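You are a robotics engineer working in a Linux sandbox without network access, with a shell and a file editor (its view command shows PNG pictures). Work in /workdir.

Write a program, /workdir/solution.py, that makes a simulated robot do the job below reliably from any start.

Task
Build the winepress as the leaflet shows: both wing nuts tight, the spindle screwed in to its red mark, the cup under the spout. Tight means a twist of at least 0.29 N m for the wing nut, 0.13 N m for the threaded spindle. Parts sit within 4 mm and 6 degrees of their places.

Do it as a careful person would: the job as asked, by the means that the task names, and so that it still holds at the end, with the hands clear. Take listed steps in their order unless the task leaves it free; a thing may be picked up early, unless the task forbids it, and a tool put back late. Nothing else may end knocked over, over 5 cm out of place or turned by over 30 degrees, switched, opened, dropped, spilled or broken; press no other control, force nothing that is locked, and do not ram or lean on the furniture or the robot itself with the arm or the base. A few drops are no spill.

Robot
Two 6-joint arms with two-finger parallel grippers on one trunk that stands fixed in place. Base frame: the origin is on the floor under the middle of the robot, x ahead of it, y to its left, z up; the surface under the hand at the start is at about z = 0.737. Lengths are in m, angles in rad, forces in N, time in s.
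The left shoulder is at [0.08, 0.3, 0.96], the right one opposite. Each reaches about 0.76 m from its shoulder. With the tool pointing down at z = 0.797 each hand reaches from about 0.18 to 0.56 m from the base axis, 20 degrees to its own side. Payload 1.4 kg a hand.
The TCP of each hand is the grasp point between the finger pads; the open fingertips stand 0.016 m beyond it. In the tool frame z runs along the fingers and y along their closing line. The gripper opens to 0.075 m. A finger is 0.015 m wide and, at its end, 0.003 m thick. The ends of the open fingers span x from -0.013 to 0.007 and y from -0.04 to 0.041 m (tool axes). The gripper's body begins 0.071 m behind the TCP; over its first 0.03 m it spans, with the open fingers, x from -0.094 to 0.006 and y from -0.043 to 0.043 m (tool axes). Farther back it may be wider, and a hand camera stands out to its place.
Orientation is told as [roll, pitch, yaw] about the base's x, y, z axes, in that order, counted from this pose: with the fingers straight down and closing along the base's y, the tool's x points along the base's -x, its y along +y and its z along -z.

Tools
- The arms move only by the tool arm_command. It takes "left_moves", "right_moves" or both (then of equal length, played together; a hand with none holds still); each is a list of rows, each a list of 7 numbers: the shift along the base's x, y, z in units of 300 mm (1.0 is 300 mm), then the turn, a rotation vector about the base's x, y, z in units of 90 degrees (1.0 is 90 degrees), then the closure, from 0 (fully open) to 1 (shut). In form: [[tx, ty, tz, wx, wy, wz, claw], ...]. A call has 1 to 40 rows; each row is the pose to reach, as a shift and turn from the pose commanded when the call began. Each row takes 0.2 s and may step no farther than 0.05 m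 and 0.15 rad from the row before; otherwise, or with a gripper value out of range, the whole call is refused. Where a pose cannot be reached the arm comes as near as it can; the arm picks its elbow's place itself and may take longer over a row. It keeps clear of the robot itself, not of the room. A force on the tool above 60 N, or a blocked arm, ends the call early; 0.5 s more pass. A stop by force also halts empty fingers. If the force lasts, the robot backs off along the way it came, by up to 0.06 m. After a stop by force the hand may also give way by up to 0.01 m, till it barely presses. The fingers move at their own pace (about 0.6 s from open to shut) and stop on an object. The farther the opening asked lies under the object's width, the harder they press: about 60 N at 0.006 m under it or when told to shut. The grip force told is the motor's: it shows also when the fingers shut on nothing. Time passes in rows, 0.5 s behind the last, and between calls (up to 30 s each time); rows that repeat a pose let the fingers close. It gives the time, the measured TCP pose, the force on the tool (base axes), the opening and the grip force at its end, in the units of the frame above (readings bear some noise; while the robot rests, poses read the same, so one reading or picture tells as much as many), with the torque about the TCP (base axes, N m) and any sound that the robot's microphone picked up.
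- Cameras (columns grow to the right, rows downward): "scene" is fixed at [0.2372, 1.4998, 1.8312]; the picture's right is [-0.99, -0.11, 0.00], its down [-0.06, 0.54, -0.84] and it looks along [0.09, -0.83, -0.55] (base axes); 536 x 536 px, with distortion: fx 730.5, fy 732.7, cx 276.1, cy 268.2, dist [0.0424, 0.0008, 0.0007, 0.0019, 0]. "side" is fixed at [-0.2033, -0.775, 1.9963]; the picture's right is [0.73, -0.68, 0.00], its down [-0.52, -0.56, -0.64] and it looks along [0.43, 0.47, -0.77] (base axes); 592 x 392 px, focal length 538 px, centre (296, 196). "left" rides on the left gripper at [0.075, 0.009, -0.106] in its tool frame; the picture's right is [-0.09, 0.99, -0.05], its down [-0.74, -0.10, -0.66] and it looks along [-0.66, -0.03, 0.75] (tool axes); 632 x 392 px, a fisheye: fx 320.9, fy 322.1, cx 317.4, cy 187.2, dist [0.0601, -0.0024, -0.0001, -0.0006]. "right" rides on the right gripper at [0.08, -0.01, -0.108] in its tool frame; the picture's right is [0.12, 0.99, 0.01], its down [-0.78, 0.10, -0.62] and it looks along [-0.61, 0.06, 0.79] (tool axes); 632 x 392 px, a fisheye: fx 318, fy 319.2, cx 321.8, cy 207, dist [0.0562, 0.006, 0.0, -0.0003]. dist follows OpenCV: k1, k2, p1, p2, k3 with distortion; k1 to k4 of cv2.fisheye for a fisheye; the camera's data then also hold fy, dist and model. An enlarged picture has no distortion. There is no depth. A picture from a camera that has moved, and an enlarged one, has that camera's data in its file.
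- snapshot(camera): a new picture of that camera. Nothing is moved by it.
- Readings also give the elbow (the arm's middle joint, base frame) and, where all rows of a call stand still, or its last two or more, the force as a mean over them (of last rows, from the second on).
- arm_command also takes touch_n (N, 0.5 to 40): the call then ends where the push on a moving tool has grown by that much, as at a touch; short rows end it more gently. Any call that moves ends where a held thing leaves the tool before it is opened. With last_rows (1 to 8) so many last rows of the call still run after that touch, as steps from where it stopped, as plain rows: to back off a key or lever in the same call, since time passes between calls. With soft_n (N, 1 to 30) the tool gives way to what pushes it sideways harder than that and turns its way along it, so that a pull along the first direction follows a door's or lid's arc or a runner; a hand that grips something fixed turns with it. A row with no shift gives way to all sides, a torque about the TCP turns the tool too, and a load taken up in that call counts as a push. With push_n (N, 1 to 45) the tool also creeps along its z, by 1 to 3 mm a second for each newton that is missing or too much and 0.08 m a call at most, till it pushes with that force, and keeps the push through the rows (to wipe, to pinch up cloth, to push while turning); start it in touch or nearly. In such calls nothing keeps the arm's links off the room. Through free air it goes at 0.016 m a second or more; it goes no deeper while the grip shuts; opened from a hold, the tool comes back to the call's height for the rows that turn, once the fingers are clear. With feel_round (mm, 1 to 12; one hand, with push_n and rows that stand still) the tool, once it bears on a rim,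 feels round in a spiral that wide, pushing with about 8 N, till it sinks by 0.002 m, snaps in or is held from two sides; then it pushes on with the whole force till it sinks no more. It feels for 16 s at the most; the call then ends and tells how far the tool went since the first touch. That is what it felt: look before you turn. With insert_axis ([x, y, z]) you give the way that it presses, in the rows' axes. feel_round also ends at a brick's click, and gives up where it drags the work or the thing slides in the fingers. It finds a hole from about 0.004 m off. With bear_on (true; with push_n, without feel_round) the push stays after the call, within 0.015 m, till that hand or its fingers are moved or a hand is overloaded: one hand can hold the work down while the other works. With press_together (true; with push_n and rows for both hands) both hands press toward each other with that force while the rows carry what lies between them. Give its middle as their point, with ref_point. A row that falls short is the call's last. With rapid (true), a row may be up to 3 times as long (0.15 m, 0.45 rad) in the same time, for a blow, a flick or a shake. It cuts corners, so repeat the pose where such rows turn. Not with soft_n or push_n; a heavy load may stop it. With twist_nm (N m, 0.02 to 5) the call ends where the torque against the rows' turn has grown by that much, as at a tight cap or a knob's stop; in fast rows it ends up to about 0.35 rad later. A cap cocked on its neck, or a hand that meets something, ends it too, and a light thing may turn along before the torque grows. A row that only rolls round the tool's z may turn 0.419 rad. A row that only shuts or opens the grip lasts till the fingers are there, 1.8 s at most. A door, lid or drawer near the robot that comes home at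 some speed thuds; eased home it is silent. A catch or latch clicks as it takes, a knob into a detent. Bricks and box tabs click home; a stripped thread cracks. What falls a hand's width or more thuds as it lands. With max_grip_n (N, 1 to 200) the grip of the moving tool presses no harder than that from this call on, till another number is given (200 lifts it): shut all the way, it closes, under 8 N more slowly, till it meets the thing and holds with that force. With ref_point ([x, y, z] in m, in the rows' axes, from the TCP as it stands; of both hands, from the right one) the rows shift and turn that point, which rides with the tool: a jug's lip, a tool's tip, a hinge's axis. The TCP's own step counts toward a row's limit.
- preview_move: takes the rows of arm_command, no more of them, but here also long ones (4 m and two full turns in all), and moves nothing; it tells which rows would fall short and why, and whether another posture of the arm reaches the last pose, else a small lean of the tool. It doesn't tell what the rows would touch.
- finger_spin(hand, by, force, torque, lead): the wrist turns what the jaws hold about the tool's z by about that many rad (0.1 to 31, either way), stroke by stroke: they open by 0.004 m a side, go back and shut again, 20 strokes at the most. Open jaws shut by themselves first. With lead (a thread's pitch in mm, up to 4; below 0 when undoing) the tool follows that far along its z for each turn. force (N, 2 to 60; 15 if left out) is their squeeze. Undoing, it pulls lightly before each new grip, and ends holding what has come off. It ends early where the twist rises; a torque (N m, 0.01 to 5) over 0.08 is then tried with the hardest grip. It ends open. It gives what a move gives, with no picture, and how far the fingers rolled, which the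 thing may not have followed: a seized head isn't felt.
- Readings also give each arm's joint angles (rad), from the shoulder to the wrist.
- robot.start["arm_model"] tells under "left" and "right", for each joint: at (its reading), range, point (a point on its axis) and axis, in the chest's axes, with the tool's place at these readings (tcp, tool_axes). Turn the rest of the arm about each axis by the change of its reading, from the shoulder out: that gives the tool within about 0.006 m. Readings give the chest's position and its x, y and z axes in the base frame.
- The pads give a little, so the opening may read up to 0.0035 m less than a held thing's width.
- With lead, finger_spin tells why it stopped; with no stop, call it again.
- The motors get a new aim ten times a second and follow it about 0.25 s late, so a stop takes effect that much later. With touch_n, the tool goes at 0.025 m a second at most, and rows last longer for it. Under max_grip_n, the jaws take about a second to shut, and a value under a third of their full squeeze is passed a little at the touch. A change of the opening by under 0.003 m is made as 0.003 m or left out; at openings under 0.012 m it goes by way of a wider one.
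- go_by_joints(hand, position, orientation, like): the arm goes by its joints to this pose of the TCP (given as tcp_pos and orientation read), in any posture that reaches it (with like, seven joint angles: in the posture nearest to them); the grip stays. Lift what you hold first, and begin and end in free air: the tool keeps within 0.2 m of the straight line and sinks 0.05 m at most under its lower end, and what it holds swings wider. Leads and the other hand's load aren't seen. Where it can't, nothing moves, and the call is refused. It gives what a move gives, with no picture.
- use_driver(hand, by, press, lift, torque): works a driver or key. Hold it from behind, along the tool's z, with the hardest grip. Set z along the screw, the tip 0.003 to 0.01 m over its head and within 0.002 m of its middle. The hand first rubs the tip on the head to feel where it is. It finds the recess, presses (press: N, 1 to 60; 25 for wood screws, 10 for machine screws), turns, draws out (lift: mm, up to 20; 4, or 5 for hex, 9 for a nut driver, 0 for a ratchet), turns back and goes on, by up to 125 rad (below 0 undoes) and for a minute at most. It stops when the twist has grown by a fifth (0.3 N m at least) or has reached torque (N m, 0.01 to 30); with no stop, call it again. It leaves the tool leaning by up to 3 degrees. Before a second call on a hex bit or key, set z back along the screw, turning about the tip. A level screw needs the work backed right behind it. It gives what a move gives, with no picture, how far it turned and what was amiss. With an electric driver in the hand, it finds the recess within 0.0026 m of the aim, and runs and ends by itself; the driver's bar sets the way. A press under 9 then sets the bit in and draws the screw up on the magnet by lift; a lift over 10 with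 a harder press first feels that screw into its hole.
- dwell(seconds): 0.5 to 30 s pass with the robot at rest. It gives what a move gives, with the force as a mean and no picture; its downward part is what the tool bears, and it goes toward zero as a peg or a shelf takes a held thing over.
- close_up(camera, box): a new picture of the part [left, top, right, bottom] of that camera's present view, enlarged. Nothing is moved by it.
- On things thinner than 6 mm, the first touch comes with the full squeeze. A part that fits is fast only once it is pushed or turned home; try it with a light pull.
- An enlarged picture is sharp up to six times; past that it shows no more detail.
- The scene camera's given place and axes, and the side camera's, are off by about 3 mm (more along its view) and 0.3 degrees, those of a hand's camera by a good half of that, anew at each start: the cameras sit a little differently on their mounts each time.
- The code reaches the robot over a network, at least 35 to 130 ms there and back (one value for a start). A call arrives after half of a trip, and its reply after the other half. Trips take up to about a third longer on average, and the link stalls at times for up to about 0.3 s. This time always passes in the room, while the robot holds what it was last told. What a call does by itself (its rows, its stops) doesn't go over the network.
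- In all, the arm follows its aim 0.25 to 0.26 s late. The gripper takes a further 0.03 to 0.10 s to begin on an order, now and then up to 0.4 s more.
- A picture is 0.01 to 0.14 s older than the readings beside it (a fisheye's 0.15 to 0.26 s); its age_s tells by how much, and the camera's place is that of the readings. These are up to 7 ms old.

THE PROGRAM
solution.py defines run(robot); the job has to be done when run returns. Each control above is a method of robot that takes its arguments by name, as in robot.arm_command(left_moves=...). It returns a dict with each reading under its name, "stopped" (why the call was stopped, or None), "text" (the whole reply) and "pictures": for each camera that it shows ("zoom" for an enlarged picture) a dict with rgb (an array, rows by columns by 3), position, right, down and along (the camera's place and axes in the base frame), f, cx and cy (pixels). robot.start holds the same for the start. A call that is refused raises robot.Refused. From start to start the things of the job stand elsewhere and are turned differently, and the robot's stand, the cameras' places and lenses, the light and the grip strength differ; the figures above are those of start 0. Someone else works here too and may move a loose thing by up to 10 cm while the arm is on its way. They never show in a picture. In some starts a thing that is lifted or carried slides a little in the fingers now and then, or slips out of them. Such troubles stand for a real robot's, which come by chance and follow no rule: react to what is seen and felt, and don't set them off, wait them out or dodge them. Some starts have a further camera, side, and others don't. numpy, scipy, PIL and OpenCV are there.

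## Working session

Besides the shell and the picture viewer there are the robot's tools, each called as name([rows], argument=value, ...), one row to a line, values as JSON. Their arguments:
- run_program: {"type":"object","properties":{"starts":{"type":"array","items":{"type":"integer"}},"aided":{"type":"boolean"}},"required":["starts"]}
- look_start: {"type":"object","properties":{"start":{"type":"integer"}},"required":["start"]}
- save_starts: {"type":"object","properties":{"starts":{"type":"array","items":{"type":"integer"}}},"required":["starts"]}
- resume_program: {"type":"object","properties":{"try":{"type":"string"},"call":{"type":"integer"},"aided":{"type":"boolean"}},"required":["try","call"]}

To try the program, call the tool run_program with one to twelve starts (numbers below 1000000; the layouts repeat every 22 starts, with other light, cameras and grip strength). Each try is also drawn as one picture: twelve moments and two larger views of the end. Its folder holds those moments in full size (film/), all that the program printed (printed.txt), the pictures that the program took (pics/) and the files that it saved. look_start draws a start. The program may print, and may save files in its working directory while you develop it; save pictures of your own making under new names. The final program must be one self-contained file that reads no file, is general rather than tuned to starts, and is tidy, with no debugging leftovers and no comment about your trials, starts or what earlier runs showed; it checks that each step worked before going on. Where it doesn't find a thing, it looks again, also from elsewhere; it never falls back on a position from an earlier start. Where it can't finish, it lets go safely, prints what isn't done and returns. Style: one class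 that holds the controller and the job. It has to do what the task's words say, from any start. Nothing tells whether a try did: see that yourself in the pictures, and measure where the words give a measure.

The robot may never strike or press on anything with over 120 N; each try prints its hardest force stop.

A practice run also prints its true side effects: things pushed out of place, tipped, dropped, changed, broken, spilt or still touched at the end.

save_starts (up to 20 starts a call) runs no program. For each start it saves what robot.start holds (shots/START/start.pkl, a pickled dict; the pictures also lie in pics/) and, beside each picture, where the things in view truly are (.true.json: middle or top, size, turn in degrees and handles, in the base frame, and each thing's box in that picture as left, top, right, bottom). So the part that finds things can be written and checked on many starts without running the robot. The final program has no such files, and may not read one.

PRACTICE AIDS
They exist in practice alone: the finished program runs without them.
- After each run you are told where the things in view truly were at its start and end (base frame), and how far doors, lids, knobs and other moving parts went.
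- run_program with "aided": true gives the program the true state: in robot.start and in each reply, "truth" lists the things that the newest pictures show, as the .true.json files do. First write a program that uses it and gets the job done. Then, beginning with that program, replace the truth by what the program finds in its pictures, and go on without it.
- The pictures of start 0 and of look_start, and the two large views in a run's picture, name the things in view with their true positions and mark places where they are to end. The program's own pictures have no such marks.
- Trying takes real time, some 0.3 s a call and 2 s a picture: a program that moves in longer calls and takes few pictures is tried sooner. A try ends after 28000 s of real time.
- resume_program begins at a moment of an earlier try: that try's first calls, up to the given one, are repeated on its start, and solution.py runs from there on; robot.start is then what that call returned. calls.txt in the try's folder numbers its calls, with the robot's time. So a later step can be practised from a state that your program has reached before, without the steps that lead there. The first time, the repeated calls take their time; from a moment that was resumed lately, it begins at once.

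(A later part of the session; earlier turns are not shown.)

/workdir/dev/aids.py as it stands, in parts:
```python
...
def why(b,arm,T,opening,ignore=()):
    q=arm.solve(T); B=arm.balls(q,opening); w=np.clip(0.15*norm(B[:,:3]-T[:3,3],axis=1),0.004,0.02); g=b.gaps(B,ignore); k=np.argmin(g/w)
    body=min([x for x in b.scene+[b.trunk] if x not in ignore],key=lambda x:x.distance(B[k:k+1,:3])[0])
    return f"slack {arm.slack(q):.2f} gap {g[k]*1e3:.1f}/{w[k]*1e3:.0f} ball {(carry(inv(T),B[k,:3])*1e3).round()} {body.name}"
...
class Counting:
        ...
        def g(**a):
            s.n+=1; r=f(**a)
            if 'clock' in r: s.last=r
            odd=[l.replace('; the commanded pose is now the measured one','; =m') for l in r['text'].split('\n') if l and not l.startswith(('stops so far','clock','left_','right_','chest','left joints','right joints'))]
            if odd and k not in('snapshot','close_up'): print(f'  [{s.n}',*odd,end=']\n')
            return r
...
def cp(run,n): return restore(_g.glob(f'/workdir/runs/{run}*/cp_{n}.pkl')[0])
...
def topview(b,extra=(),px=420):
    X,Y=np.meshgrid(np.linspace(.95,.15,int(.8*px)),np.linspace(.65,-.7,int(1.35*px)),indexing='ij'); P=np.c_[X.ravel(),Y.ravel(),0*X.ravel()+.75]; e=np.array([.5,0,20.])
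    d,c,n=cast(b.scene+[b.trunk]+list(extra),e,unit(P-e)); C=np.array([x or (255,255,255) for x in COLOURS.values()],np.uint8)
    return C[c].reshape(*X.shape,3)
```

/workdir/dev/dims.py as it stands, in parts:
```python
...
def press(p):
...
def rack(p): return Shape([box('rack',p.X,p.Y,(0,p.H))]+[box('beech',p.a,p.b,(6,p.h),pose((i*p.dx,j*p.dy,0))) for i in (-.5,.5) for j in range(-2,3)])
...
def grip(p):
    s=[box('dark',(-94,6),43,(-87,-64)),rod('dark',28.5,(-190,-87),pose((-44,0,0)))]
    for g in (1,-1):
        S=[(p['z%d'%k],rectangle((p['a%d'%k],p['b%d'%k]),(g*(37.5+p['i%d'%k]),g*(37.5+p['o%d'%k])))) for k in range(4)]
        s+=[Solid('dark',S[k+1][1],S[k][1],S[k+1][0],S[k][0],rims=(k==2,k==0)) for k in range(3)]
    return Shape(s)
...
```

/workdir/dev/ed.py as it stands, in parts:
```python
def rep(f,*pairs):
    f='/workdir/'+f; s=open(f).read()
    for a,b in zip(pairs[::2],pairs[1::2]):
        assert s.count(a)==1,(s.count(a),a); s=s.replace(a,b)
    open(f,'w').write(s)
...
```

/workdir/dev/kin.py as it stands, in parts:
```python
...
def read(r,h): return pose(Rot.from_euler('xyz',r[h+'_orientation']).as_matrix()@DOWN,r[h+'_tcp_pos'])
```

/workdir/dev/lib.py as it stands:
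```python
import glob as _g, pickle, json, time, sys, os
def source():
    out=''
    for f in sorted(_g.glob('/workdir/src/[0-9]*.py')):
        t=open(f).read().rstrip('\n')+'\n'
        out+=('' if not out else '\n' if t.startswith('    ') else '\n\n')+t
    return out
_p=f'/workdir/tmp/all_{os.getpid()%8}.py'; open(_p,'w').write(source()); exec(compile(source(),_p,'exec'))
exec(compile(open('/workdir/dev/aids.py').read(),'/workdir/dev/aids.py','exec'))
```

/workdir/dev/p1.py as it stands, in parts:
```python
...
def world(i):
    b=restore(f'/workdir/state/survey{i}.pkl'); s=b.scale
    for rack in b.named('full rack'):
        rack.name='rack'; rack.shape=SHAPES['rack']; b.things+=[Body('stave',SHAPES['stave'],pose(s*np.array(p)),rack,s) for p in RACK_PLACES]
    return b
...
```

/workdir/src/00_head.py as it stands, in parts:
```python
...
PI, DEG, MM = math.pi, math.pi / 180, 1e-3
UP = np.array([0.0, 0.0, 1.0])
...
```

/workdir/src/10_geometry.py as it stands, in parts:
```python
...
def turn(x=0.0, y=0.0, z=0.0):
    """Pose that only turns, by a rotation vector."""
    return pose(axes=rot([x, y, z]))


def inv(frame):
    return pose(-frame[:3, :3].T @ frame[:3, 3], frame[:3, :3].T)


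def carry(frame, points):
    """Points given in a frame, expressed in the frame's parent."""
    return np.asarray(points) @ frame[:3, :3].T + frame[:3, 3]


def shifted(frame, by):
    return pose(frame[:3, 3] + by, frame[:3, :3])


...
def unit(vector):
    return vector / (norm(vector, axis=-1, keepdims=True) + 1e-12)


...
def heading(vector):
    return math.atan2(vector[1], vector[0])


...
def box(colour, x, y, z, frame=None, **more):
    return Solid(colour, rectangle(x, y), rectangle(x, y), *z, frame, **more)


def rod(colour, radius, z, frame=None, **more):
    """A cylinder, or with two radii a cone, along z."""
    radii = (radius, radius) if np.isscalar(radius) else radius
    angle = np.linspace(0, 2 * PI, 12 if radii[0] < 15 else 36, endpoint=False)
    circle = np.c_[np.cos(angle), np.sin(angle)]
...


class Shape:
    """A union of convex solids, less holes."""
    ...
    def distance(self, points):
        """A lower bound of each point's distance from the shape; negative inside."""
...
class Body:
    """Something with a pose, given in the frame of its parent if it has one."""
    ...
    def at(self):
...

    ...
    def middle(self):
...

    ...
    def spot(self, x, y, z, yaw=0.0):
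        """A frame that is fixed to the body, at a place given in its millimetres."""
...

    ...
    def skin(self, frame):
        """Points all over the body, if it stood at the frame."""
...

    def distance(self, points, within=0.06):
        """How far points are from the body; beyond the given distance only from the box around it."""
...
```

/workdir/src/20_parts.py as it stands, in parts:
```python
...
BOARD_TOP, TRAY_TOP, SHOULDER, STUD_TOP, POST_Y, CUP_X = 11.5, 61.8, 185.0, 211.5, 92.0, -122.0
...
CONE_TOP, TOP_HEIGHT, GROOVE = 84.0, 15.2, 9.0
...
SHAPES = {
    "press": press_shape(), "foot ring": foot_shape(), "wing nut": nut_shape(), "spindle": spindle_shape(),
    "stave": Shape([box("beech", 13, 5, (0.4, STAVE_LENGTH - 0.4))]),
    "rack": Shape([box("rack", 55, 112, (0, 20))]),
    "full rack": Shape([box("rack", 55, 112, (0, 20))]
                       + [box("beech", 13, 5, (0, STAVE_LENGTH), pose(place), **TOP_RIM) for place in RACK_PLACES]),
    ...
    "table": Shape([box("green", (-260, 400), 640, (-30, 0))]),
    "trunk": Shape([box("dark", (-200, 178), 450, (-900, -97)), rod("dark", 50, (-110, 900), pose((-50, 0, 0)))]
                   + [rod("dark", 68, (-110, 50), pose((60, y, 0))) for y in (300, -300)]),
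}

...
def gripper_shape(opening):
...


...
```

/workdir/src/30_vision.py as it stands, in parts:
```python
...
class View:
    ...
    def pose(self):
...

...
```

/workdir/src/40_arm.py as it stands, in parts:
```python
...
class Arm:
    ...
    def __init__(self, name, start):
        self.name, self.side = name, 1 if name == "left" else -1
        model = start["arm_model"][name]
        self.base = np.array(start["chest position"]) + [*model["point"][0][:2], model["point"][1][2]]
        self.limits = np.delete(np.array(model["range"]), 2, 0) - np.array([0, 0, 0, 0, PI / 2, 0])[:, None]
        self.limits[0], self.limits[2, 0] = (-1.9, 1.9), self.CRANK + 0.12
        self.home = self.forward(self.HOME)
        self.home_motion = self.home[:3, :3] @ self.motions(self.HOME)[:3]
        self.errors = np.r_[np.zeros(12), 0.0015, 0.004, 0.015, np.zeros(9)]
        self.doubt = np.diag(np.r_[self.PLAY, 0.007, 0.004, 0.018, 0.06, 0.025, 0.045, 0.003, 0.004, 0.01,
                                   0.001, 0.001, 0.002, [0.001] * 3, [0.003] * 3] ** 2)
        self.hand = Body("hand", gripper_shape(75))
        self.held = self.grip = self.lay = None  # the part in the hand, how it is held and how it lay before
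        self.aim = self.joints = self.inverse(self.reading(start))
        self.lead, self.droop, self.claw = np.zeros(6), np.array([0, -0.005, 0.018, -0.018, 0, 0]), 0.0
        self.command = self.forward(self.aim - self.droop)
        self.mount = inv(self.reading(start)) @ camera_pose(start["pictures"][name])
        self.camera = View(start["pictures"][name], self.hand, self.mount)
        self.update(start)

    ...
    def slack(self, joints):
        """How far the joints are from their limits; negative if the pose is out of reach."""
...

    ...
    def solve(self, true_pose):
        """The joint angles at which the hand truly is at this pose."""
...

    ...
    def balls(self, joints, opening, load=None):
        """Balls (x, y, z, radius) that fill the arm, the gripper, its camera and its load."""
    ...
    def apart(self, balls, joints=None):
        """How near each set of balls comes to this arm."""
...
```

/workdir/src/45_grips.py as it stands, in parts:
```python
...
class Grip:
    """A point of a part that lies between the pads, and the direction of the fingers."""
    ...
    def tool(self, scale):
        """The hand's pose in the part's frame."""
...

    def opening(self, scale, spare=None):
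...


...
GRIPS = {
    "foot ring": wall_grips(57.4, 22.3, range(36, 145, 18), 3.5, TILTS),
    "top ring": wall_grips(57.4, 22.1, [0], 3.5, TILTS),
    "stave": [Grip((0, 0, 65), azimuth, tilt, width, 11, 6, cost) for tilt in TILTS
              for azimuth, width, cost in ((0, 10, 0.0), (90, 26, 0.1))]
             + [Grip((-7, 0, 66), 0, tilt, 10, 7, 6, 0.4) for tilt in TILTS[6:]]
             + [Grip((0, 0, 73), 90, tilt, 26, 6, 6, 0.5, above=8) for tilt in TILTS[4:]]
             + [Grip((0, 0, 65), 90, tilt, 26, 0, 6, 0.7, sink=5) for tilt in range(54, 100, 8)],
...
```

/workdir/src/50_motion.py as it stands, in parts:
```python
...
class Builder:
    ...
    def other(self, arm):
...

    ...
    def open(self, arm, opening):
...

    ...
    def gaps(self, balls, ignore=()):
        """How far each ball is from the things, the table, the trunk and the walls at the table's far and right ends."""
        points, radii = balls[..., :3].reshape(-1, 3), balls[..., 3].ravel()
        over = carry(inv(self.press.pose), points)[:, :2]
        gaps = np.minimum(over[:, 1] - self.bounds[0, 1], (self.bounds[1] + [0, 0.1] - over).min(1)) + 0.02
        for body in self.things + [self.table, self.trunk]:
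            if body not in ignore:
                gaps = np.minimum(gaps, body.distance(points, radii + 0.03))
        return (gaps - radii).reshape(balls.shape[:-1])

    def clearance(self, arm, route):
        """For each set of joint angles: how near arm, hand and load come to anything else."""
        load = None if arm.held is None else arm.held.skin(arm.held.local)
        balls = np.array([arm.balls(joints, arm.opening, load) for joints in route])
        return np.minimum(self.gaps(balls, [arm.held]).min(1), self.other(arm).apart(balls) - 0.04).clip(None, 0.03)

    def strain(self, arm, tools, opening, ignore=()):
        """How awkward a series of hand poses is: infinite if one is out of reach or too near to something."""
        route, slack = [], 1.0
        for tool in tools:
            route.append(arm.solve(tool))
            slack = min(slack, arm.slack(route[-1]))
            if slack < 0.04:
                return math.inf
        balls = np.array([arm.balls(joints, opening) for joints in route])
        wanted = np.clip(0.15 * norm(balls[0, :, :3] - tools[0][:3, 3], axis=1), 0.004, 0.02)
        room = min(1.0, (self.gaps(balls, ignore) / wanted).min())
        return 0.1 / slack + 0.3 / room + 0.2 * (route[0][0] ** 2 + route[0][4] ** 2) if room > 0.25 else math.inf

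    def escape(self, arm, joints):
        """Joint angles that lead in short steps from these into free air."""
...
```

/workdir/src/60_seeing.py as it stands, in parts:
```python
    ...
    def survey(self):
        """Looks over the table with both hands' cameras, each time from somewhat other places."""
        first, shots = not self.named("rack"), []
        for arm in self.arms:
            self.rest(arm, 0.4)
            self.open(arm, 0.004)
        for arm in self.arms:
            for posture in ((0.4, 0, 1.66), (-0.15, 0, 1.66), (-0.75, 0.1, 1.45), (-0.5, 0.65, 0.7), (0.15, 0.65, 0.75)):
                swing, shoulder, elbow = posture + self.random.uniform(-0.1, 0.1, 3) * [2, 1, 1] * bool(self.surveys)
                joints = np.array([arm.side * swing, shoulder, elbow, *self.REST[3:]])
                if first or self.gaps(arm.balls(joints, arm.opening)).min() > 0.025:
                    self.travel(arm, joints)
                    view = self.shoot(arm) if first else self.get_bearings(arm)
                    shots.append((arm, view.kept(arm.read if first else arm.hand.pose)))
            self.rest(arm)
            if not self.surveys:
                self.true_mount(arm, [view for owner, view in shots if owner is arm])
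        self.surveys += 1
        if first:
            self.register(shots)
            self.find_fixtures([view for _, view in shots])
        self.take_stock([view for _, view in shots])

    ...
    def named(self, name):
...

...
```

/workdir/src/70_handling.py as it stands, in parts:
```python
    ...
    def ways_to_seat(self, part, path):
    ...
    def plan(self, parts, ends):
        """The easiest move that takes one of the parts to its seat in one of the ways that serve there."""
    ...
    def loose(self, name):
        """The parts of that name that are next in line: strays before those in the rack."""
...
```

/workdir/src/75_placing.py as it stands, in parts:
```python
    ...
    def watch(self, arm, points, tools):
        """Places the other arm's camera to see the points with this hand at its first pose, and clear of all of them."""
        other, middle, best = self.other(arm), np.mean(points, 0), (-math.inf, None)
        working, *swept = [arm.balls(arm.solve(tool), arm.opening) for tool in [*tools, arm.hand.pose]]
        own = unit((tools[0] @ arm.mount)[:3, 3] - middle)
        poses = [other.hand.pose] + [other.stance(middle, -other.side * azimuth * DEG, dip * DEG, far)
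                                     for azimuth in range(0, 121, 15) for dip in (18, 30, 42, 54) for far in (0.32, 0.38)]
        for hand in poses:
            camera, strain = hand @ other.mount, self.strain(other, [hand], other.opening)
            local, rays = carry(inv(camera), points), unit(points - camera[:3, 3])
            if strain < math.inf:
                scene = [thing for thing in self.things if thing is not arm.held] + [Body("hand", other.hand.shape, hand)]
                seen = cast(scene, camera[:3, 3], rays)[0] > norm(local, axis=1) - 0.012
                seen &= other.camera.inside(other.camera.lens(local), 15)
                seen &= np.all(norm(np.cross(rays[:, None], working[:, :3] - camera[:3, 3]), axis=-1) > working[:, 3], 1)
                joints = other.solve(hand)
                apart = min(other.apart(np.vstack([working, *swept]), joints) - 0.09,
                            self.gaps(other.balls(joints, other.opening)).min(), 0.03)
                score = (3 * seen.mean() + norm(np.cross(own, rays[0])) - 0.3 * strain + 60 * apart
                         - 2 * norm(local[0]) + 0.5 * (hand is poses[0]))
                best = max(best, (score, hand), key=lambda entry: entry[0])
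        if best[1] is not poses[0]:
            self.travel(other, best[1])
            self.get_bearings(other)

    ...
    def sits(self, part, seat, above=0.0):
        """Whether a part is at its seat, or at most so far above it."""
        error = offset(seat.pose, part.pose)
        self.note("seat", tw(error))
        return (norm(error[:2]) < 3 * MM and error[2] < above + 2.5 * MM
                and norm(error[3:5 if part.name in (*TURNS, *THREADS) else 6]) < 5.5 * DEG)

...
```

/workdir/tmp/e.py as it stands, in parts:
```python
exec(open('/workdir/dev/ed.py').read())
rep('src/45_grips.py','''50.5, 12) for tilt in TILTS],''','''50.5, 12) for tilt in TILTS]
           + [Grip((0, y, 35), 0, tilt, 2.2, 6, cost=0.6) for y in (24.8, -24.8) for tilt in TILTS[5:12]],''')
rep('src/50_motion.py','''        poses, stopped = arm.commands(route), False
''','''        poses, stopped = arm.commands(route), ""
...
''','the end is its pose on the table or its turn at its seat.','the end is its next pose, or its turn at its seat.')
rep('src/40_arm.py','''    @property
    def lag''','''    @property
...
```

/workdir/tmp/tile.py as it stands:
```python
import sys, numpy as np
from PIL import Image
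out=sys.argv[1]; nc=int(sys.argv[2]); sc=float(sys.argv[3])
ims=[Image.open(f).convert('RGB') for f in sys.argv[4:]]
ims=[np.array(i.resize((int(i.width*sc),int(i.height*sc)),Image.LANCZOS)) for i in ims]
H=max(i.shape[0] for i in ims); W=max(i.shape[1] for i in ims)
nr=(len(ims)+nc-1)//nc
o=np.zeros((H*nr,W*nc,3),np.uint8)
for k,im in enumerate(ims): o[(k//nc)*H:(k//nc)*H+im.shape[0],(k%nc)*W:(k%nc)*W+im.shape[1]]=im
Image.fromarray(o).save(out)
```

```bash
cd /workdir && cat dev/aids.py | cut -c1-220 && sed -n 1,140p src/10_geometry.py | grep -n "def \|class " ; grep -n "def distance" -A14 src/10_geometry.py
```

```text
import pickle, json, time, sys, os, glob as _g
from PIL import Image
np.set_printoptions(precision=2,suppress=True,linewidth=170)
def draw(view,outlines,sc=1):
    im=cv2.resize(view.picture['rgb'],None,fx=sc,fy=sc,interpolation=cv2.INTER_CUBIC)
    for o in outlines:
        if o.view is not view or not len(o): continue
        uv=(view.project(o.body.point(o.local))+0.5)*sc-0.5
        for k,u in enumerate(uv):
            c=(255,255,0) if o.match is None else ((0,255,255) if o.match[k]>0.4 else (255,0,255))
            if np.abs(u).max()<9000: cv2.circle(im,(int(u[0]*16),int(u[1]*16)),6,c,-1,cv2.LINE_AA,4)
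    return im
def tile(ims,nc,f='/workdir/tmp/m1.png'):
    H=max(i.shape[0] for i in ims); W=max(i.shape[1] for i in ims); nr=(len(ims)+nc-1)//nc
    o=np.zeros((H*nr,W*nc,3),np.uint8)
    for k,im in enumerate(ims): o[(k//nc)*H:(k//nc)*H+im.shape[0],(k%nc)*W:(k%nc)*W+im.shape[1]]=im
    Image.fromarray(o).save(f)
def truth(i):
    seen={}
    for f in _g.glob(f'/workdir/shots/{i}/pics/*.true.json'):
        for t in json.load(open(f))['things']: seen[(t['name'],tuple(t['centre']))]=t
    return list(seen.values())
def tw(t): return np.r_[t[:3]/MM,t[3:]/DEG].round(1)
Builder.note=lambda s,*a,**k: print(*a,flush=True,**k)
class Fake:
    def __init__(s,start): s.start=start
def survey_of(i):
    log=pickle.load(open(sorted(_g.glob(f'/workdir/runs/00[89]_start{i}/survey.pkl'))[-1],'rb'))
    b=Builder(Fake(log['start'])); A={a.name:a for a in b.arms}
    return b,[(A[n],View(p,Body('h',gripper_shape(4),read),A[n].mount)) for n,read,p in log['shots']],log
def true_scale(i):
    t={x['name']:x for x in truth(i)}
    return t['cross beam']['size'][0]/0.216, t['slotted foot ring']['foot_top_z'][0]
NAMES={'slotted foot ring':'foot ring','beech stave':'stave','grooved top ring':'top ring','pressing plate':'plate','cross beam':'beam','juice cup':'cup','wing nut':'wing nut'}
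def true_world(i):
    sc,z=true_scale(i); out=[]
    for t in truth(i):
        n=NAMES[t['name']]
        if n!='wing nut': out.append(Body(n,SHAPES[n],pose((*t['centre'][:2],z+(n=='stave')*0.006*sc))@turn(z=t['yaw']*DEG),scale=sc*MM))
    return out
import io
class _P(pickle.Pickler):
    def persistent_id(s,o):
        if isinstance(o,Shape):
            return next((('S',n) for n,x in SHAPES.items() if x is o),None)
        if isinstance(o,type) and o.__name__ in('Body','Arm','Shape','Solid','View','Grasp','Outline','Plan'): return ('C',o.__name__)
class _U(pickle.Unpickler):
    def persistent_load(s,k): return SHAPES[k[1]] if k[0]=='S' else globals()[k[1]]
def dumps(o): f=io.BytesIO(); _P(f).dump(o); return f.getvalue()
def loads(d): return _U(io.BytesIO(d)).load()
def dump(b): return dumps({k:v for k,v in b.__dict__.items() if k!='robot'})
def restore(f,robot=None,cls=None):
    cls=cls or Builder; b=cls.__new__(cls); b.__dict__.update(loads(pickle.load(open(f,'rb')))); b.robot=robot
    for k,v in dict(misses=[],surveys=1).items(): b.__dict__.setdefault(k,v)
    for a in b.arms:
        if a.aim.ndim==2:
            a.aim=a.inverse(a.aim); a.lead=np.zeros(6); a.droop=np.array([0,-6,22,-21,0,0])*1e-3; a.command=a.forward(a.aim-a.droop)
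    return b
def why(b,arm,T,opening,ignore=()):
    q=arm.solve(T); B=arm.balls(q,opening); w=np.clip(0.15*norm(B[:,:3]-T[:3,3],axis=1),0.004,0.02); g=b.gaps(B,ignore); k=np.argmin(g/w)
    body=min([x for x in b.scene+[b.trunk] if x not in ignore],key=lambda x:x.distance(B[k:k+1,:3])[0])
    return f"slack {arm.slack(q):.2f} gap {g[k]*1e3:.1f}/{w[k]*1e3:.0f} ball {(carry(inv(T),B[k,:3])*1e3).round()} {body.name}"
class _P(pickle.Pickler):
    def persistent_id(s,o):
        if isinstance(o,Shape): return next((('S',n) for n,x in SHAPES.items() if x is o),None)
        if isinstance(o,type) and o.__name__ in('Body','Arm','Shape','Solid','View','Grip','Outline'): return ('C',o.__name__)
class Counting:
    """dev proxy: counts calls"""
    def __init__(s,robot,n=0): s.r=robot; s.n=n; s.start=robot.start; s.Refused=robot.Refused; s.last=robot.start
    def __getattr__(s,k):
        f=getattr(s.r,k)
        def g(**a):
            s.n+=1; r=f(**a)
            if 'clock' in r: s.last=r
            odd=[l.replace('; the commanded pose is now the measured one','; =m') for l in r['text'].split('\n') if l and not l.startswith(('stops so far','clock','left_','right_','chest','left joints','right joints'))]
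            if odd and k not in('snapshot','close_up'): print(f'  [{s.n}',*odd,end=']\n')
            return r
        return g
def mark(b,label):
    pickle.dump(dump(b),open(f'cp_{b.robot.n}.pkl','wb')); print(f'## {label}: call {b.robot.n} t={b.robot.last.get("clock")}',flush=True)
def begin(robot,cp=None):
    if not cp: return Builder(Counting(robot))
    run,n=cp; return restore(_g.glob(f'/workdir/runs/{run}*/cp_{n}.pkl')[0],Counting(robot,n))
_look=Builder.look
QUIET=False
def _look2(s,views,doubts,marks=(),reach=0.005):
    h0=[a.hand.pose for a in s.arms]; p0=[p.local for p in doubts]
    o=_look(s,views,doubts,marks,reach); n=getattr(s.robot,'n',0)
    if not QUIET: print(f'  look{n}',*[f'{a.name[0]}{tw(offset(h,a.hand.pose))}' for a,h in zip(s.arms,h0) if any(v.carrier is a.hand for v in views)][:1],*[f'{p.name[:4]} {matched(o,p):.2f}{tw(offset(q,p.local))}' for p
    tile([draw(v,o) for v in views],len(views),f'look{n}.jpg')
    return o
Builder.look=_look2
def tw(t): return '['+' '.join(f'{x:.1f}' for x in t[:3]/MM)+'|'+' '.join(f'{x:.1f}' for x in t[3:]/DEG)+']'
def pic(run,n):
    f=_g.glob(f'/workdir/runs/{run}*/pics/{n:03d}_*.png')[0]; p=json.load(open(f[:-3]+'json')); p['rgb']=np.array(Image.open(f).convert('RGB')); return p
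def cp(run,n): return restore(_g.glob(f'/workdir/runs/{run}*/cp_{n}.pkl')[0])
def plot(series,W=1250,H=130,lim=None,label=''):
    im=np.full((H,W,3),255,np.uint8); lo,hi=lim or (min(np.min(s) for s in series),max(np.max(s) for s in series))
    Y=lambda y:(H-4-(np.asarray(y)-lo)/(hi-lo+1e-9)*(H-8)); cv2.line(im,(0,int(Y(0))),(W,int(Y(0))),(200,200,200)); im[-1]=0
    for s,c in zip(series,((0,0,0),(255,0,0),(0,150,0),(0,0,255),(200,150,0))):
        P=np.c_[np.linspace(3,W-3,len(s)),Y(s)]; cv2.polylines(im,[(P*16).astype(np.int32)],False,c,1,cv2.LINE_AA,4)
    cv2.putText(im,f'{label} {lo:.1f}..{hi:.1f}',(2,10),0,0.35,(0,0,0)); return im
def resync(b,n):
    b.robot.n=n
    for a in b.arms:
        a.update(b.robot.start); a.aim=a.joints; a.command=a.forward(a.aim+a.lead-a.droop)
def topview(b,extra=(),px=420):
    X,Y=np.meshgrid(np.linspace(.95,.15,int(.8*px)),np.linspace(.65,-.7,int(1.35*px)),indexing='ij'); P=np.c_[X.ravel(),Y.ravel(),0*X.ravel()+.75]; e=np.array([.5,0,20.])
    d,c,n=cast(b.scene+[b.trunk]+list(extra),e,unit(P-e)); C=np.array([x or (255,255,255) for x in COLOURS.values()],np.uint8)
    return C[c].reshape(*X.shape,3)
3:def rot(vector):
8:def rotvec(matrix):
17:def pose(at=(0, 0, 0), axes=None):
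26:def turn(x=0.0, y=0.0, z=0.0):
31:def inv(frame):
35:def carry(frame, points):
40:def shifted(frame, by):
44:def nudged(frame, twist):
49:def offset(frame, other):
55:def swung(frame, point, angle):
60:def line(first, last, step):
67:def unit(vector):
71:def wrap(angle, period=2 * PI):
75:def heading(vector):
81:class Solid:
84:    def __init__(self, colour, foot, head, z0, z1, frame=None, radii=None, rims=(True, True)):
103:    def line(first, last):
110:    def circle(radius, z):
115:    def placed(self, edges):
118:    def contour(self, eye):
132:def rectangle(x, y):
138:def box(colour, x, y, z, frame=None, **more):
189:    def distance(self, points):
190-        """A lower bound of each point's distance from the shape; negative inside."""
191-        beyond = points.astype(np.float32) @ self.normals.T - self.levels
192-        beyond[:, (self.outward < 0) & (np.abs(self.normals[:, 2]) > 0.99)] = -np.inf  # holes count as open at both ends
193-        outside = np.maximum.reduceat(beyond, self.firsts, 1)
194-        nearest = outside[:, :len(self.solids)].min(1)
195-        return np.maximum(nearest, -outside[:, len(self.solids):].min(1)) if self.holes else nearest
196-
197-
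198-class Body:
199-    """Something with a pose, given in the frame of its parent if it has one."""
200-
201-    def __init__(self, name, shape=None, local=None, parent=None, scale=MM):
202-        self.name, self.shape, self.parent, self.scale = name, shape, parent, scale
203-        self.local = np.eye(4) if local is None else local
--
237:    def distance(self, points, within=0.06):
238-        """How far points are from the body; beyond the given distance only from the box around it."""
239-        local = carry(inv(self.pose), points) / self.scale
240-        result = np.maximum(self.shape.low - local, local - self.shape.high).max(1)
241-        near = result * self.scale < within
242-        if near.any():
243-            result[near] = self.shape.distance(local[near])
244-        return result * self.scale
245-
246-
247-def cast(bodies, eye, rays, shrink=0.0):
248-    """What rays from the eye meet first: depth, index of the colour and surface normal."""
249-    depth, colour, normal = np.full(len(rays), np.inf), np.zeros(len(rays), int), np.zeros((len(rays), 3))
250-    for body in bodies:
251-        aimed = np.flatnonzero(norm(np.cross(rays, body.middle - eye), axis=1) < body.radius)
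```

```bash
cd /workdir && grep -n "" runs/035_start12/calls.txt | sed -n '100,112p' | cut -c1-260; ls runs/035_start12/pics | tail -40 | tr '\n' ' '
```

```text
100:100 153.7 s snapshot
101:101 155.6 s arm_command
102:102 156.5 s arm_command
103:103 157.5 s arm_command
104:104 158.6 s arm_command
105:105 160.4 s arm_command
106:106 160.4 s snapshot
107:107 163.0 s arm_command
108:108 163.0 s snapshot
109:109 165.0 s arm_command
110:110 168.4 s arm_command
111:111 172.1 s arm_command
112:112 173.1 s arm_command
136_left.json 136_left.png 138_left.json 138_left.png 140_left.json 140_left.png 143_left.json 143_left.png 145_left.json 145_left.png 148_right.json 148_right.png 151_right.json 151_right.png 153_right.json 153_right.png 155_right.json 155_right.png 157_right.json 157_right.png 165_left.json 165_left.png 167_left.json 167_left.png 169_left.json 169_left.png 172_left.json 172_left.png 175_left.json 175_left.png 178_right.json 178_right.png 180_right.json 180_right.png 183_right.json 183_right.png 188_right.json 188_right.png 190_right.json 190_right.png 
```

```bash
cd /workdir && cat > tmp/r1.py <<'E'
exec(open('/workdir/dev/lib.py').read())
b=cp('035_start13',27)
path=[b.press.spot(0, 0, z, PI / 2) for z in (STUD_TOP, CONE_TOP, TRAY_TOP)]
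parts=b.loose('foot ring'); m=b.plan(parts,b.ways_to_seat(parts[0],path))
arm=m.arm; tool=m.grip.tool(b.scale); T=m.start@tool; back=unit(UP-T[:3,2]); G=shifted(T,0.05*back); q=arm.solve(G)
def who(arm,q):
    load = None if arm.held is None else arm.held.skin(arm.held.local)
    B=arm.balls(q,arm.opening,load); g=b.gaps(B,[arm.held]); k=g.argmin()
    body=min([x for x in b.scene+[b.trunk] if x is not arm.held],key=lambda x:x.distance(B[k:k+1,:3])[0])
    return f'{g[k]*1e3:.0f} ball{k}/{len(B)} {body.name} other {b.other(arm).apart(B)*1e3-40:.0f}'
print(arm.joints,q)
for e in (b.escape(arm,arm.joints),b.escape(arm,q)):
    print(len(e),[who(arm,x) for x in e])
E
python3 tmp/r1.py; python3 tmp/tile.py tmp/m1.png 2 1 runs/035_start12/look106.jpg runs/035_start12/look108.jpg; ls runs/035_start12/look*
```

```text
[-0.3  -0.    1.65  1.49 -0.   -0.01] [ 0.13  0.91  1.38  0.18 -0.15 -0.23]
1 ['31 ball85/99 trunk other 473']
4 ['12 ball44/99 press other 465', '22 ball95/99 trunk other 472', '24 ball95/99 trunk other 474', '28 ball54/99 press other 479']
runs/035_start12/look100.jpg
runs/035_start12/look106.jpg
runs/035_start12/look160.jpg
runs/035_start12/look162.jpg
runs/035_start12/look30.jpg
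runs/035_start12/look32.jpg
runs/035_start12/look36.jpg
runs/035_start12/look42.jpg
runs/035_start12/look47.jpg
runs/035_start12/look51.jpg
runs/035_start12/look57.jpg
runs/035_start12/look61.jpg
runs/035_start12/look66.jpg
runs/035_start12/look69.jpg
runs/035_start12/look71.jpg
runs/035_start12/look77.jpg
runs/035_start12/look83.jpg
runs/035_start12/look86.jpg
runs/035_start12/look90.jpg
runs/035_start12/look95.jpg
runs/035_start12/look98.jpgTraceback (most recent call last):
  File "/workdir/tmp/tile.py", line 4, in <module>
    ims=[Image.open(f).convert('RGB') for f in sys.argv[4:]]
         ~~~~~~~~~~^^^
    fp = builtins.open(filename, "rb")
FileNotFoundError: [Errno 2] No such file or directory: 'runs/035_start12/look108.jpg'
```

```bash
cd /workdir && cat runs/035_start12/log.txt | cut -c1-170 | sed -n '/set stave 1/,/FAIL/p'; python3 tmp/tile.py tmp/m1.png 2 1 runs/035_start12/look100.jpg runs/035_start12/look106.jpg runs/035_start12/look160.jpg runs/035_start12/look162.jpg
```

```text
## set stave 1 real 219: call 95 t=145.0
plan stave 2.2 left 90 32 8; -;
   leg [-5.67  2.6  -4.83]
  look98 l[-0.0 -0.3 -0.3|0.1 0.0 -0.1] stav 0.74[0.0 0.0 0.0|0.3 -0.0 1.0] rack 0.83[0.0 2.0 -0.0|0.0 0.0 -0.1] pres 0.00 stav 0.00 stav 0.00 stav 0.74 stav 0.72 stav 0.
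  look100 l[-0.2 -0.3 -0.2|0.1 0.0 -0.1] stav 0.74[0.0 0.0 0.1|0.3 0.0 0.4] rack 0.83[0.0 -0.1 -0.0|0.0 0.0 -0.1] pres 0.00 stav 0.00 stav 0.79 stav 0.74 stav 0.70 stav 0
closed 24.4 25.5 [0.7 1.1 0.0|-0.1 0.1 0.1]
  look106 l[0.0 0.0 0.0|0.0 0.0 0.0] stav 0.71[0.1 -4.7 1.2|-4.9 0.4 0.3]
in hand [-1.7 0.1 0.0|-0.6 5.0 0.0]
   leg [-2.24 -0.92 -3.99]
  [109 stopped in row 4 (left hand): the held thing left the tool; =m]
Trying to set stave 2: the stave slipped out of the fingers.
## FAIL: call 109 t=165.0
```

View /workdir/tmp/m1.png

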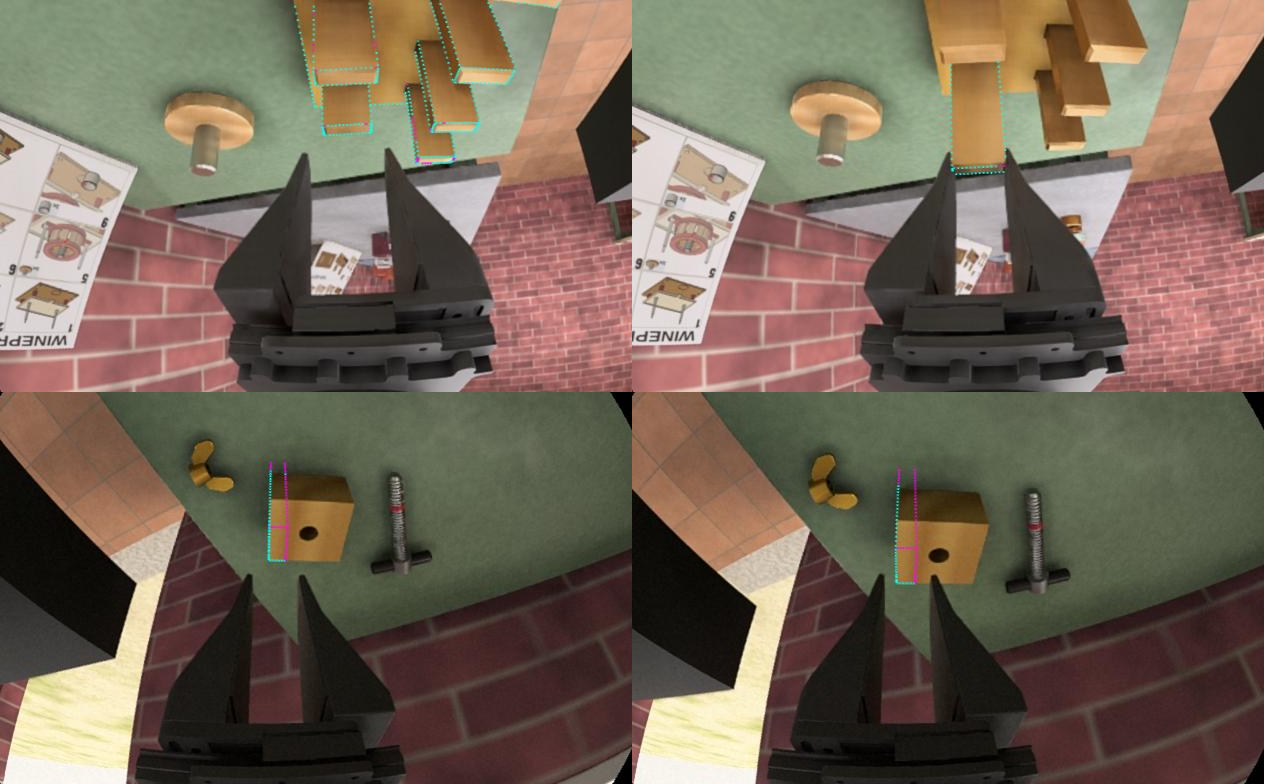

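```bash
cd /workdir && cat > tmp/r2.py <<'E'
exec(open('/workdir/dev/lib.py').read())
b=cp('035_start12',109); a=b.arms[0]; rack=b.named('rack')[0]
print('hand',carry(inv(rack.pose),a.hand.at)*1e3,'aim',carry(inv(rack.pose),a.command[:3,3])*1e3)
print([ (s.local[:3,3]*1e3).round().tolist() for s in b.named('stave') if s.parent is rack])
print(heading(rack.pose[:3,0])/DEG)
E
python3 tmp/r2.py; ls runs/035_start12/film; grep -c . runs/035_start12/calls.txt
```

```text
hand [ 46.59  38.68 197.18] aim [ 49.21  38.97 202.67]
[[-29.0, -88.0, 6.0], [-29.0, -44.0, 6.0], [-29.0, 0.0, 6.0], [-29.0, 44.0, 6.0], [-29.0, 88.0, 6.0], [29.0, -88.0, 6.0], [29.0, -44.0, 6.0], [29.0, 0.0, 6.0]]
-16.62493443252993
00_0s.png
01_17s.png
02_29s.png
03_69s.png
04_89s.png
05_102s.png
06_124s.png
07_141s.png
08_172s.png
09_205s.png
10_233s.png
11_274s.png
165
```

```bash
cd /workdir && for d in runs/033_start13 runs/033_start12 runs/033_start11 runs/035_start5 runs/035_start12; do echo == $d; awk '/^plan/{p=$0} /^in hand/{f=1} f&&/  look/{ if(match($0,/(stav|foot) [0-9.]+\[[^]]*\]/)){print substr(p,1,32), substr($0,RSTART,RLENGTH); f=0}} /left the tool/{print p,$0}' $d/log.txt | cut -c1-150; done
```

```text
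== runs/033_start13
plan foot ring (np.float64(1.1), foot 0.53[-0.3 0.5 0.4|0.0 -0.3 0.1]
plan stave (np.float64(1.2), 'ri stav 0.70[-0.4 1.5 -1.9|-0.1 0.2 0.3]
plan stave (np.float64(1.6), 'le stav 0.58[-3.8 2.6 0.7|0.7 1.7 -1.2]
plan stave (np.float64(1.8), 'ri stav 0.53[-1.5 -0.1 0.9|-0.2 2.2 -0.2]
plan stave (np.float64(3.4), 'ri stav 0.62[5.4 0.6 -0.2|-0.0 -2.7 -0.6]
== runs/033_start12
plan foot ring (np.float64(1.0), foot 0.60[0.2 -0.1 0.2|-0.1 0.1 0.2]
plan stave (np.float64(1.2), 'ri stav 0.73[-0.4 7.7 1.7|8.2 0.2 0.8]
plan stave (np.float64(2.2), 'le stav 0.64[0.1 2.7 0.1|3.4 -0.1 -0.4]
plan stave (np.float64(1.3), 'le stav 0.73[2.6 0.4 0.2|0.0 -2.9 0.1]
plan stave (np.float64(2.8), 'le stav 0.65[0.2 -0.5 0.4|-0.5 -0.3 -0.4]
plan stave (np.float64(2.6), 'ri stav 0.72[0.2 0.3 0.2|1.0 -0.1 -0.5]
plan stave (np.float64(1.6), 'le stav 0.57[2.8 0.6 0.1|0.5 -1.7 -0.3]
== runs/033_start11
plan foot ring (np.float64(2.6), foot 0.56[0.0 -0.1 0.3|-0.0 0.2 0.1]
plan foot ring (np.float64(1.1), foot 0.55[0.5 -0.2 -0.1|-1.8 -1.4 0.6]
plan stave (np.float64(1.2), 'right', 90, 48, 0)   [103 heard: thud stopped in row 14 (right hand): the held thing left the tool; =m]
== runs/035_start5
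plan foot ring -; 2.9 left 36 38 foot 0.61[0.0 0.1 -0.0|0.1 0.1 0.1]
plan foot ring -; 2.9 left 36 38 foot 0.58[-0.2 -0.2 0.3|0.0 0.3 0.1]
plan stave 1.4 left 90 43 0; -; stav 0.70[0.2 1.4 -0.0|0.9 -0.3 0.8]
plan stave 2.7 left 90 64 8; -; stav 0.74[0.0 1.3 0.3|0.6 0.1 0.0]
plan stave 2.7 left 90 64 8; -; stav 0.65[-0.1 0.2 0.2|0.5 -0.1 0.3]
plan stave 2.2 left 90 43 8; -; stav 0.65[-0.2 1.2 -0.1|1.3 0.1 0.0]
== runs/035_start12
plan foot ring 1.0 left 198 38 0 foot 0.58[0.0 -0.2 0.2|-0.1 0.2 0.2]
plan stave 1.4 left 90 32 0; -; stav 0.72[-0.2 -1.6 0.8|-2.3 0.1 0.1]
plan stave 2.2 left 90 32 8; -;   [109 stopped in row 4 (left hand): the held thing left the tool; =m]
plan stave 2.2 left 90 32 8; -; stav 0.42[-6.7 -0.3 0.0|0.0 0.0 3.6]
```

```bash
cd /workdir && python3 - <<'E'
exec(open('dev/ed.py').read())
rep('src/20_parts.py','''    "trunk": Shape([box("dark", (-200, 178), 450, (-900, -97)), rod("dark", 50, (-110, 900), pose((-50, 0, 0)))]
                   + [rod("dark", 68, (-110, 50), pose((60, y, 0))) for y in (300, -300)]),
''','''    "trunk": Shape([box("dark", (-200, 178), 450, (-900, -97)), rod("dark", 50, (-110, 900), pose((-50, 0, 0)))]),
    "socket": Shape([rod("dark", 68, (-110, 50))]),
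''')
rep('src/40_arm.py','''        self.hand = Body("hand", gripper_shape(75))
''','''        self.hand, self.socket = Body("hand", gripper_shape(75)), Body("socket", SHAPES["socket"], pose(self.base))
''')
rep('src/50_motion.py','''        for body in self.things + [self.table, self.trunk]:''','''        for body in self.things + [self.table, self.trunk] + [arm.socket for arm in self.arms]:''',
'self.gaps(balls, [arm.held])','self.gaps(balls, [arm.held, arm.socket])',
'(self.gaps(balls, ignore) / wanted)','(self.gaps(balls, [arm.socket, *ignore]) / wanted)')
rep('src/60_seeing.py','self.gaps(arm.balls(joints, arm.opening))','self.gaps(arm.balls(joints, arm.opening), [arm.socket])')
rep('src/75_placing.py','self.gaps(other.balls(joints, other.opening))','self.gaps(other.balls(joints, other.opening), [other.socket])',
'norm(error[:2]) < 3 * MM and','norm(error[:2]) < (2.5 if part.name == "cup" else 5) * MM and')
rep('src/45_grips.py','26, 6, 6, 0.5, above=8','26, 6, 6, 1.2, above=8')
rep('dev/aids.py',"""    for a in b.arms:
        if a.aim.ndim==2:""","""    for a in b.arms:
        a.socket=Body('socket',SHAPES['socket'],pose(a.base))
        if a.aim.ndim==2:""")
E
python3 tmp/r1.py; sed -n 1,400p src/30_vision.py | grep -n "def \|^class"; cat > tmp/c1.py <<'E'
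exec(open('/workdir/dev/p1.py').read())
b=world(0); P=b.press; cup=b.named('cup')[0]
print(P.at,cup.at,b.bounds, [(t.name,t.middle.round(2)) for t in b.things if t.name!='stave'])
for n,z,yaw in (('foot ring',TRAY_TOP,PI/2),('top ring',TRAY_TOP+70,0),('plate',TRAY_TOP,0),('beam',SHOULDER,PI/2),('spindle',SHOULDER,0)):
    x=b.named(n)[0]; x.parent=P; x.local=P.spot(0,0,z,yaw).local
b.things=[t for t in b.things if t.name not in('stave','wing nut')]
for arm in b.arms:
  for g in GRIPS['cup']:
    az0=heading(cup.at-arm.base); best=None
    for da in np.arange(-90,91,15):
        T=pose(cup.at)@turn(z=az0+da*DEG)@g.tool(b.scale)
        if arm.slack(arm.solve(T))>0.04 and g.tilt in (38,48,58) and g.at[1]>=0 and abs(da)<40: print(arm.name,g.at,g.tilt,da,why(b,arm,T,g.opening(b.scale,4.5),[arm.socket]))
Image.fromarray(topview(b)).save('/workdir/tmp/m1.png')
E
python3 tmp/c1.py | cut -c1-400 | head -50
```

```text
[-0.3  -0.    1.65  1.49 -0.   -0.01] [ 0.13  0.91  1.38  0.18 -0.15 -0.23]
1 ['31 ball85/99 press other 473']
3 ['12 ball44/99 press other 465', '16 ball95/99 press other 469', '14 ball95/99 press other 472']
3:def tone(rgb):
12:class View:
15:    def __init__(self, picture, carrier, mount):
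24:    def pose(self):
28:    def eye(self):
31:    def kept(self, frame):
35:    def sees(self, scene):
38:    def lens(self, local):
54:    def project(self, points):
57:    def rays(self, pixels):
67:    def inside(self, pixels, margin=2):
70:    def sample(self, pixels, image=None):
76:class Outline:
79:    def __init__(self, view, body, scene, most=500):
111:    def __len__(self):
114:    def likeness(self, change):
125:    def search(self, reach):
141:    def misfit(self, blur):
156:def spread(shift, tilt, frame=np.eye(4)):
163:def level_spread(body, shift, yaw, loose=0.2):
168:def equations(outlines, free, blur):
187:def fit(pairs, free, doubts, scene, reach, first=None, lean=0.0, resize=0.0, sized=()):
213:def matched(outlines, body=None):
219:def moments(tones, weight=1.0):
225:def agreement(seen, due):
235:def patches(view, bodies, scene, count=400):
246:def align(views, bodies, mover, doubt, scene, rounds=7):
270:class Chart:
275:    def __init__(self, views, level, hidden):
298:    def top(self):
305:    def erase(self, cells):
309:    def under(self, body, margin):
315:    def guesses(self, name, tipped, scale, count):
[ 0.52 -0.06  0.74] [ 0.66 -0.1   0.74] [[-0.26 -0.64]
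 [ 0.45  0.64]] [('press', array([ 0.49, -0.06,  0.84])), ('leaflet', array([0.77, 0.24, 0.87])), ('rack', array([0.34, 0.22, 0.75])), ('foot ring', array([ 0.61, -0.37,  0.75])), ('top ring', array([0.51, 0.17, 0.75])), ('beam', array([ 0.52, -0.54,  0.75])), ('plate', array([0.53, 0.41, 0.77])), ('block', array([ 0.37, -0.49,  0.76])), ('cup', array([ 0.66, -0.1 ,  0.76])), ('wing nut', array([ 
right (0, 0, 26) 38 -15 slack 0.08 gap -20.2/20 ball [  88.  -10. -116.] foot ring
right (0, 0, 26) 38 0 slack 0.19 gap -14.1/20 ball [  88.  -10. -116.] press
right (0, 0, 26) 38 15 slack 0.06 gap -5.3/20 ball [  88.  -10. -116.] press
right (0, 0, 26) 48 -30 slack 0.49 gap -20.9/20 ball [ -44.   -0. -140.] top ring
right (0, 0, 26) 48 -15 slack 0.66 gap -24.2/20 ball [ -47.  -16. -238.] press
right (0, 0, 26) 48 0 slack 0.70 gap -27.0/20 ball [ -44.    1. -240.] press
right (0, 0, 26) 48 15 slack 0.65 gap -21.8/20 ball [ -48.   17. -238.] press
right (0, 0, 26) 48 30 slack 0.47 gap -8.5/10 ball [ -5.  43. -52.] press
right (0, 0, 26) 58 -30 slack 0.78 gap -36.4/20 ball [ -44.   -0. -140.] top ring
right (0, 0, 26) 58 -15 slack 0.92 gap -30.1/20 ball [ -44.   -0. -140.] top ring
right (0, 0, 26) 58 0 slack 0.95 gap -29.7/20 ball [ -84.    0. -203.] press
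right (0, 0, 26) 58 15 slack 0.92 gap -26.3/20 ball [ -85.    3. -202.] beam
right (0, 0, 26) 58 30 slack 0.77 gap -11.6/10 ball [ -5.  43. -52.] press
right (5, 23.8, 35) 38 0 slack 0.13 gap -11.6/20 ball [  88.  -10. -116.] press
right (5, 23.8, 35) 38 15 slack 0.21 gap -5.5/20 ball [  88.  -10. -116.] press
right (5, 23.8, 35) 48 -30 slack 0.25 gap -22.2/20 ball [ -58.  -29. -232.] spindle
right (5, 23.8, 35) 48 -15 slack 0.57 gap -14.0/20 ball [  88.  -10. -116.] press
right (5, 23.8, 35) 48 0 slack 0.70 gap -14.2/20 ball [ -44.   -2. -240.] press
right (5, 23.8, 35) 48 15 slack 0.72 gap -14.0/20 ball [  88.  -10. -116.] press
right (5, 23.8, 35) 48 30 slack 0.63 gap -9.4/20 ball [ -56.   28. -233.] press
right (5, 23.8, 35) 58 -30 slack 0.65 gap -26.7/20 ball [ -88.   -3. -198.] beam
right (5, 23.8, 35) 58 -15 slack 0.87 gap -24.4/20 ball [ -44.   -0. -140.] top ring
right (5, 23.8, 35) 58 0 slack 0.97 gap -24.4/20 ball [ -44.   -0. -140.] top ring
right (5, 23.8, 35) 58 15 slack 0.98 gap -27.6/20 ball [ -85.    3. -202.] press
right (5, 23.8, 35) 58 30 slack 0.89 gap -7.6/8 ball [ -5.  20. -52.] press
```

```bash
cd /workdir && python3 tmp/tile.py tmp/m2.png 2 1 tmp/m1.png start0/pics/000_side.png
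```

```text
(no output)
```

View /workdir/tmp/m2.png

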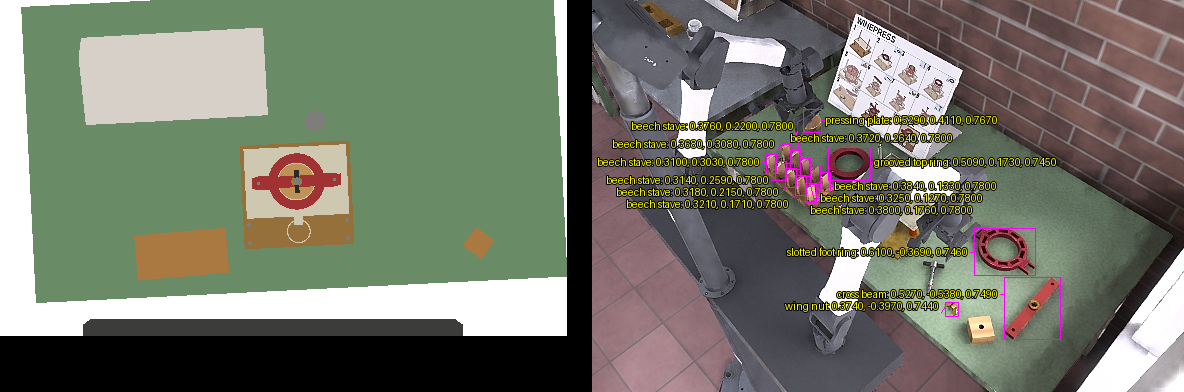

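```bash
cd /workdir && cat > tmp/c2.py <<'E'
exec(open('/workdir/dev/p1.py').read())
for i in (0,17):
  b=world(i); P=b.press; cup=b.named('cup')[0]
  if i==0: print(b.arms[1].limits.T)
  print(i,P.at,cup.at,carry(inv(P.pose),cup.at))
  for built in (0,1):
    if built:
      for n,z,yaw in (('foot ring',TRAY_TOP,PI/2),('top ring',TRAY_TOP+70,0),('plate',TRAY_TOP,0),('beam',SHOULDER,PI/2),('spindle',SHOULDER,0)):
        x=b.named(n)[0]; x.parent=P; x.local=P.spot(0,0,z,yaw).local
      b.things=[t for t in b.things if t.name not in('stave','wing nut')]
    for arm in b.arms:
      az0=heading(cup.at-arm.base); res=[]
      for kind,at,op in (('body',(0,0,30),.06),('rim',(0,23.8,37),.013),('rim-',(0,-23.8,37),.013),('hook',(0,0,25),0)):
       for tilt in (25,30,35,40,45,50,55):
        for roll in (-90,-60,-30,-15,0,15,30,60,90):
         for da in np.arange(-70,71,10):
          T=pose(cup.at)@turn(z=az0+da*DEG)@Grip(at,0,tilt,0,3 if kind!='body' else 8).tool(b.scale)@turn(z=roll*DEG)
          s=b.strain(arm,[T],op,[cup])
          if s<3: res.append((kind,abs(roll),round(s,1),tilt,roll,int(da)))
      for k in ('body','rim','rim-','hook'):
        r=sorted(x for x in res if x[0]==k)
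        if r: print(' built',built,arm.name,k,len(r),[tuple(map(float,x[2:])) for x in r[:3]])
E
python3 tmp/c2.py | cut -c1-300 | head -50
```

```text
[[-1.9  -1.54  0.36 -1.54 -1.54 -2.06]
 [ 1.9   2.06  3.05  1.54  1.54  2.06]]
0 [ 0.52 -0.06  0.74] [ 0.66 -0.1   0.74] [ 0.14 -0.05  0.  ]
 built 0 right body 3 [(1.3, 45.0, 15.0, 30.0), (1.4, 55.0, 30.0, 40.0), (1.9, 35.0, 30.0, -10.0)]
 built 0 right rim 47 [(0.9, 40.0, 0.0, 30.0), (1.3, 40.0, 0.0, 40.0), (1.3, 45.0, 0.0, 40.0)]
 built 0 right rim- 75 [(0.6, 50.0, 0.0, 30.0), (0.6, 55.0, 0.0, 30.0), (0.7, 55.0, 0.0, 20.0)]
 built 0 right hook 22 [(1.3, 50.0, 0.0, 40.0), (2.7, 45.0, 0.0, 40.0), (0.9, 50.0, 15.0, 40.0)]
 built 1 right body 1 [(1.4, 55.0, 30.0, 40.0)]
 built 1 right rim 12 [(0.9, 40.0, 0.0, 30.0), (1.3, 40.0, 0.0, 40.0), (1.3, 45.0, 0.0, 40.0)]
 built 1 right rim- 29 [(0.7, 55.0, 0.0, 30.0), (0.8, 55.0, 0.0, 40.0), (1.1, 40.0, 0.0, 10.0)]
 built 1 right hook 7 [(2.8, 45.0, 0.0, 40.0), (1.1, 55.0, 15.0, 40.0), (1.3, 50.0, 15.0, 40.0)]
17 [ 0.54 -0.07  0.73] [ 0.73 -0.14  0.73] [ 0.18 -0.09 -0.  ]
 built 0 right body 1 [(2.2, 55.0, 30.0, 30.0)]
 built 0 right rim 7 [(1.2, 55.0, 0.0, 40.0), (1.3, 50.0, 0.0, 40.0), (1.1, 50.0, -15.0, 40.0)]
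 built 0 right rim- 16 [(0.9, 50.0, 0.0, 10.0), (1.0, 55.0, 0.0, 10.0), (1.2, 55.0, 0.0, 20.0)]
 built 0 right hook 1 [(1.7, 55.0, 90.0, 30.0)]
 built 1 right body 2 [(1.2, 55.0, 15.0, 30.0), (2.2, 55.0, 30.0, 30.0)]
 built 1 right rim 3 [(1.2, 55.0, 0.0, 40.0), (1.0, 55.0, 15.0, 40.0), (1.5, 55.0, 30.0, 40.0)]
 built 1 right rim- 10 [(0.8, 55.0, 0.0, 20.0), (1.8, 50.0, 0.0, 20.0), (0.7, 55.0, 15.0, 20.0)]
```

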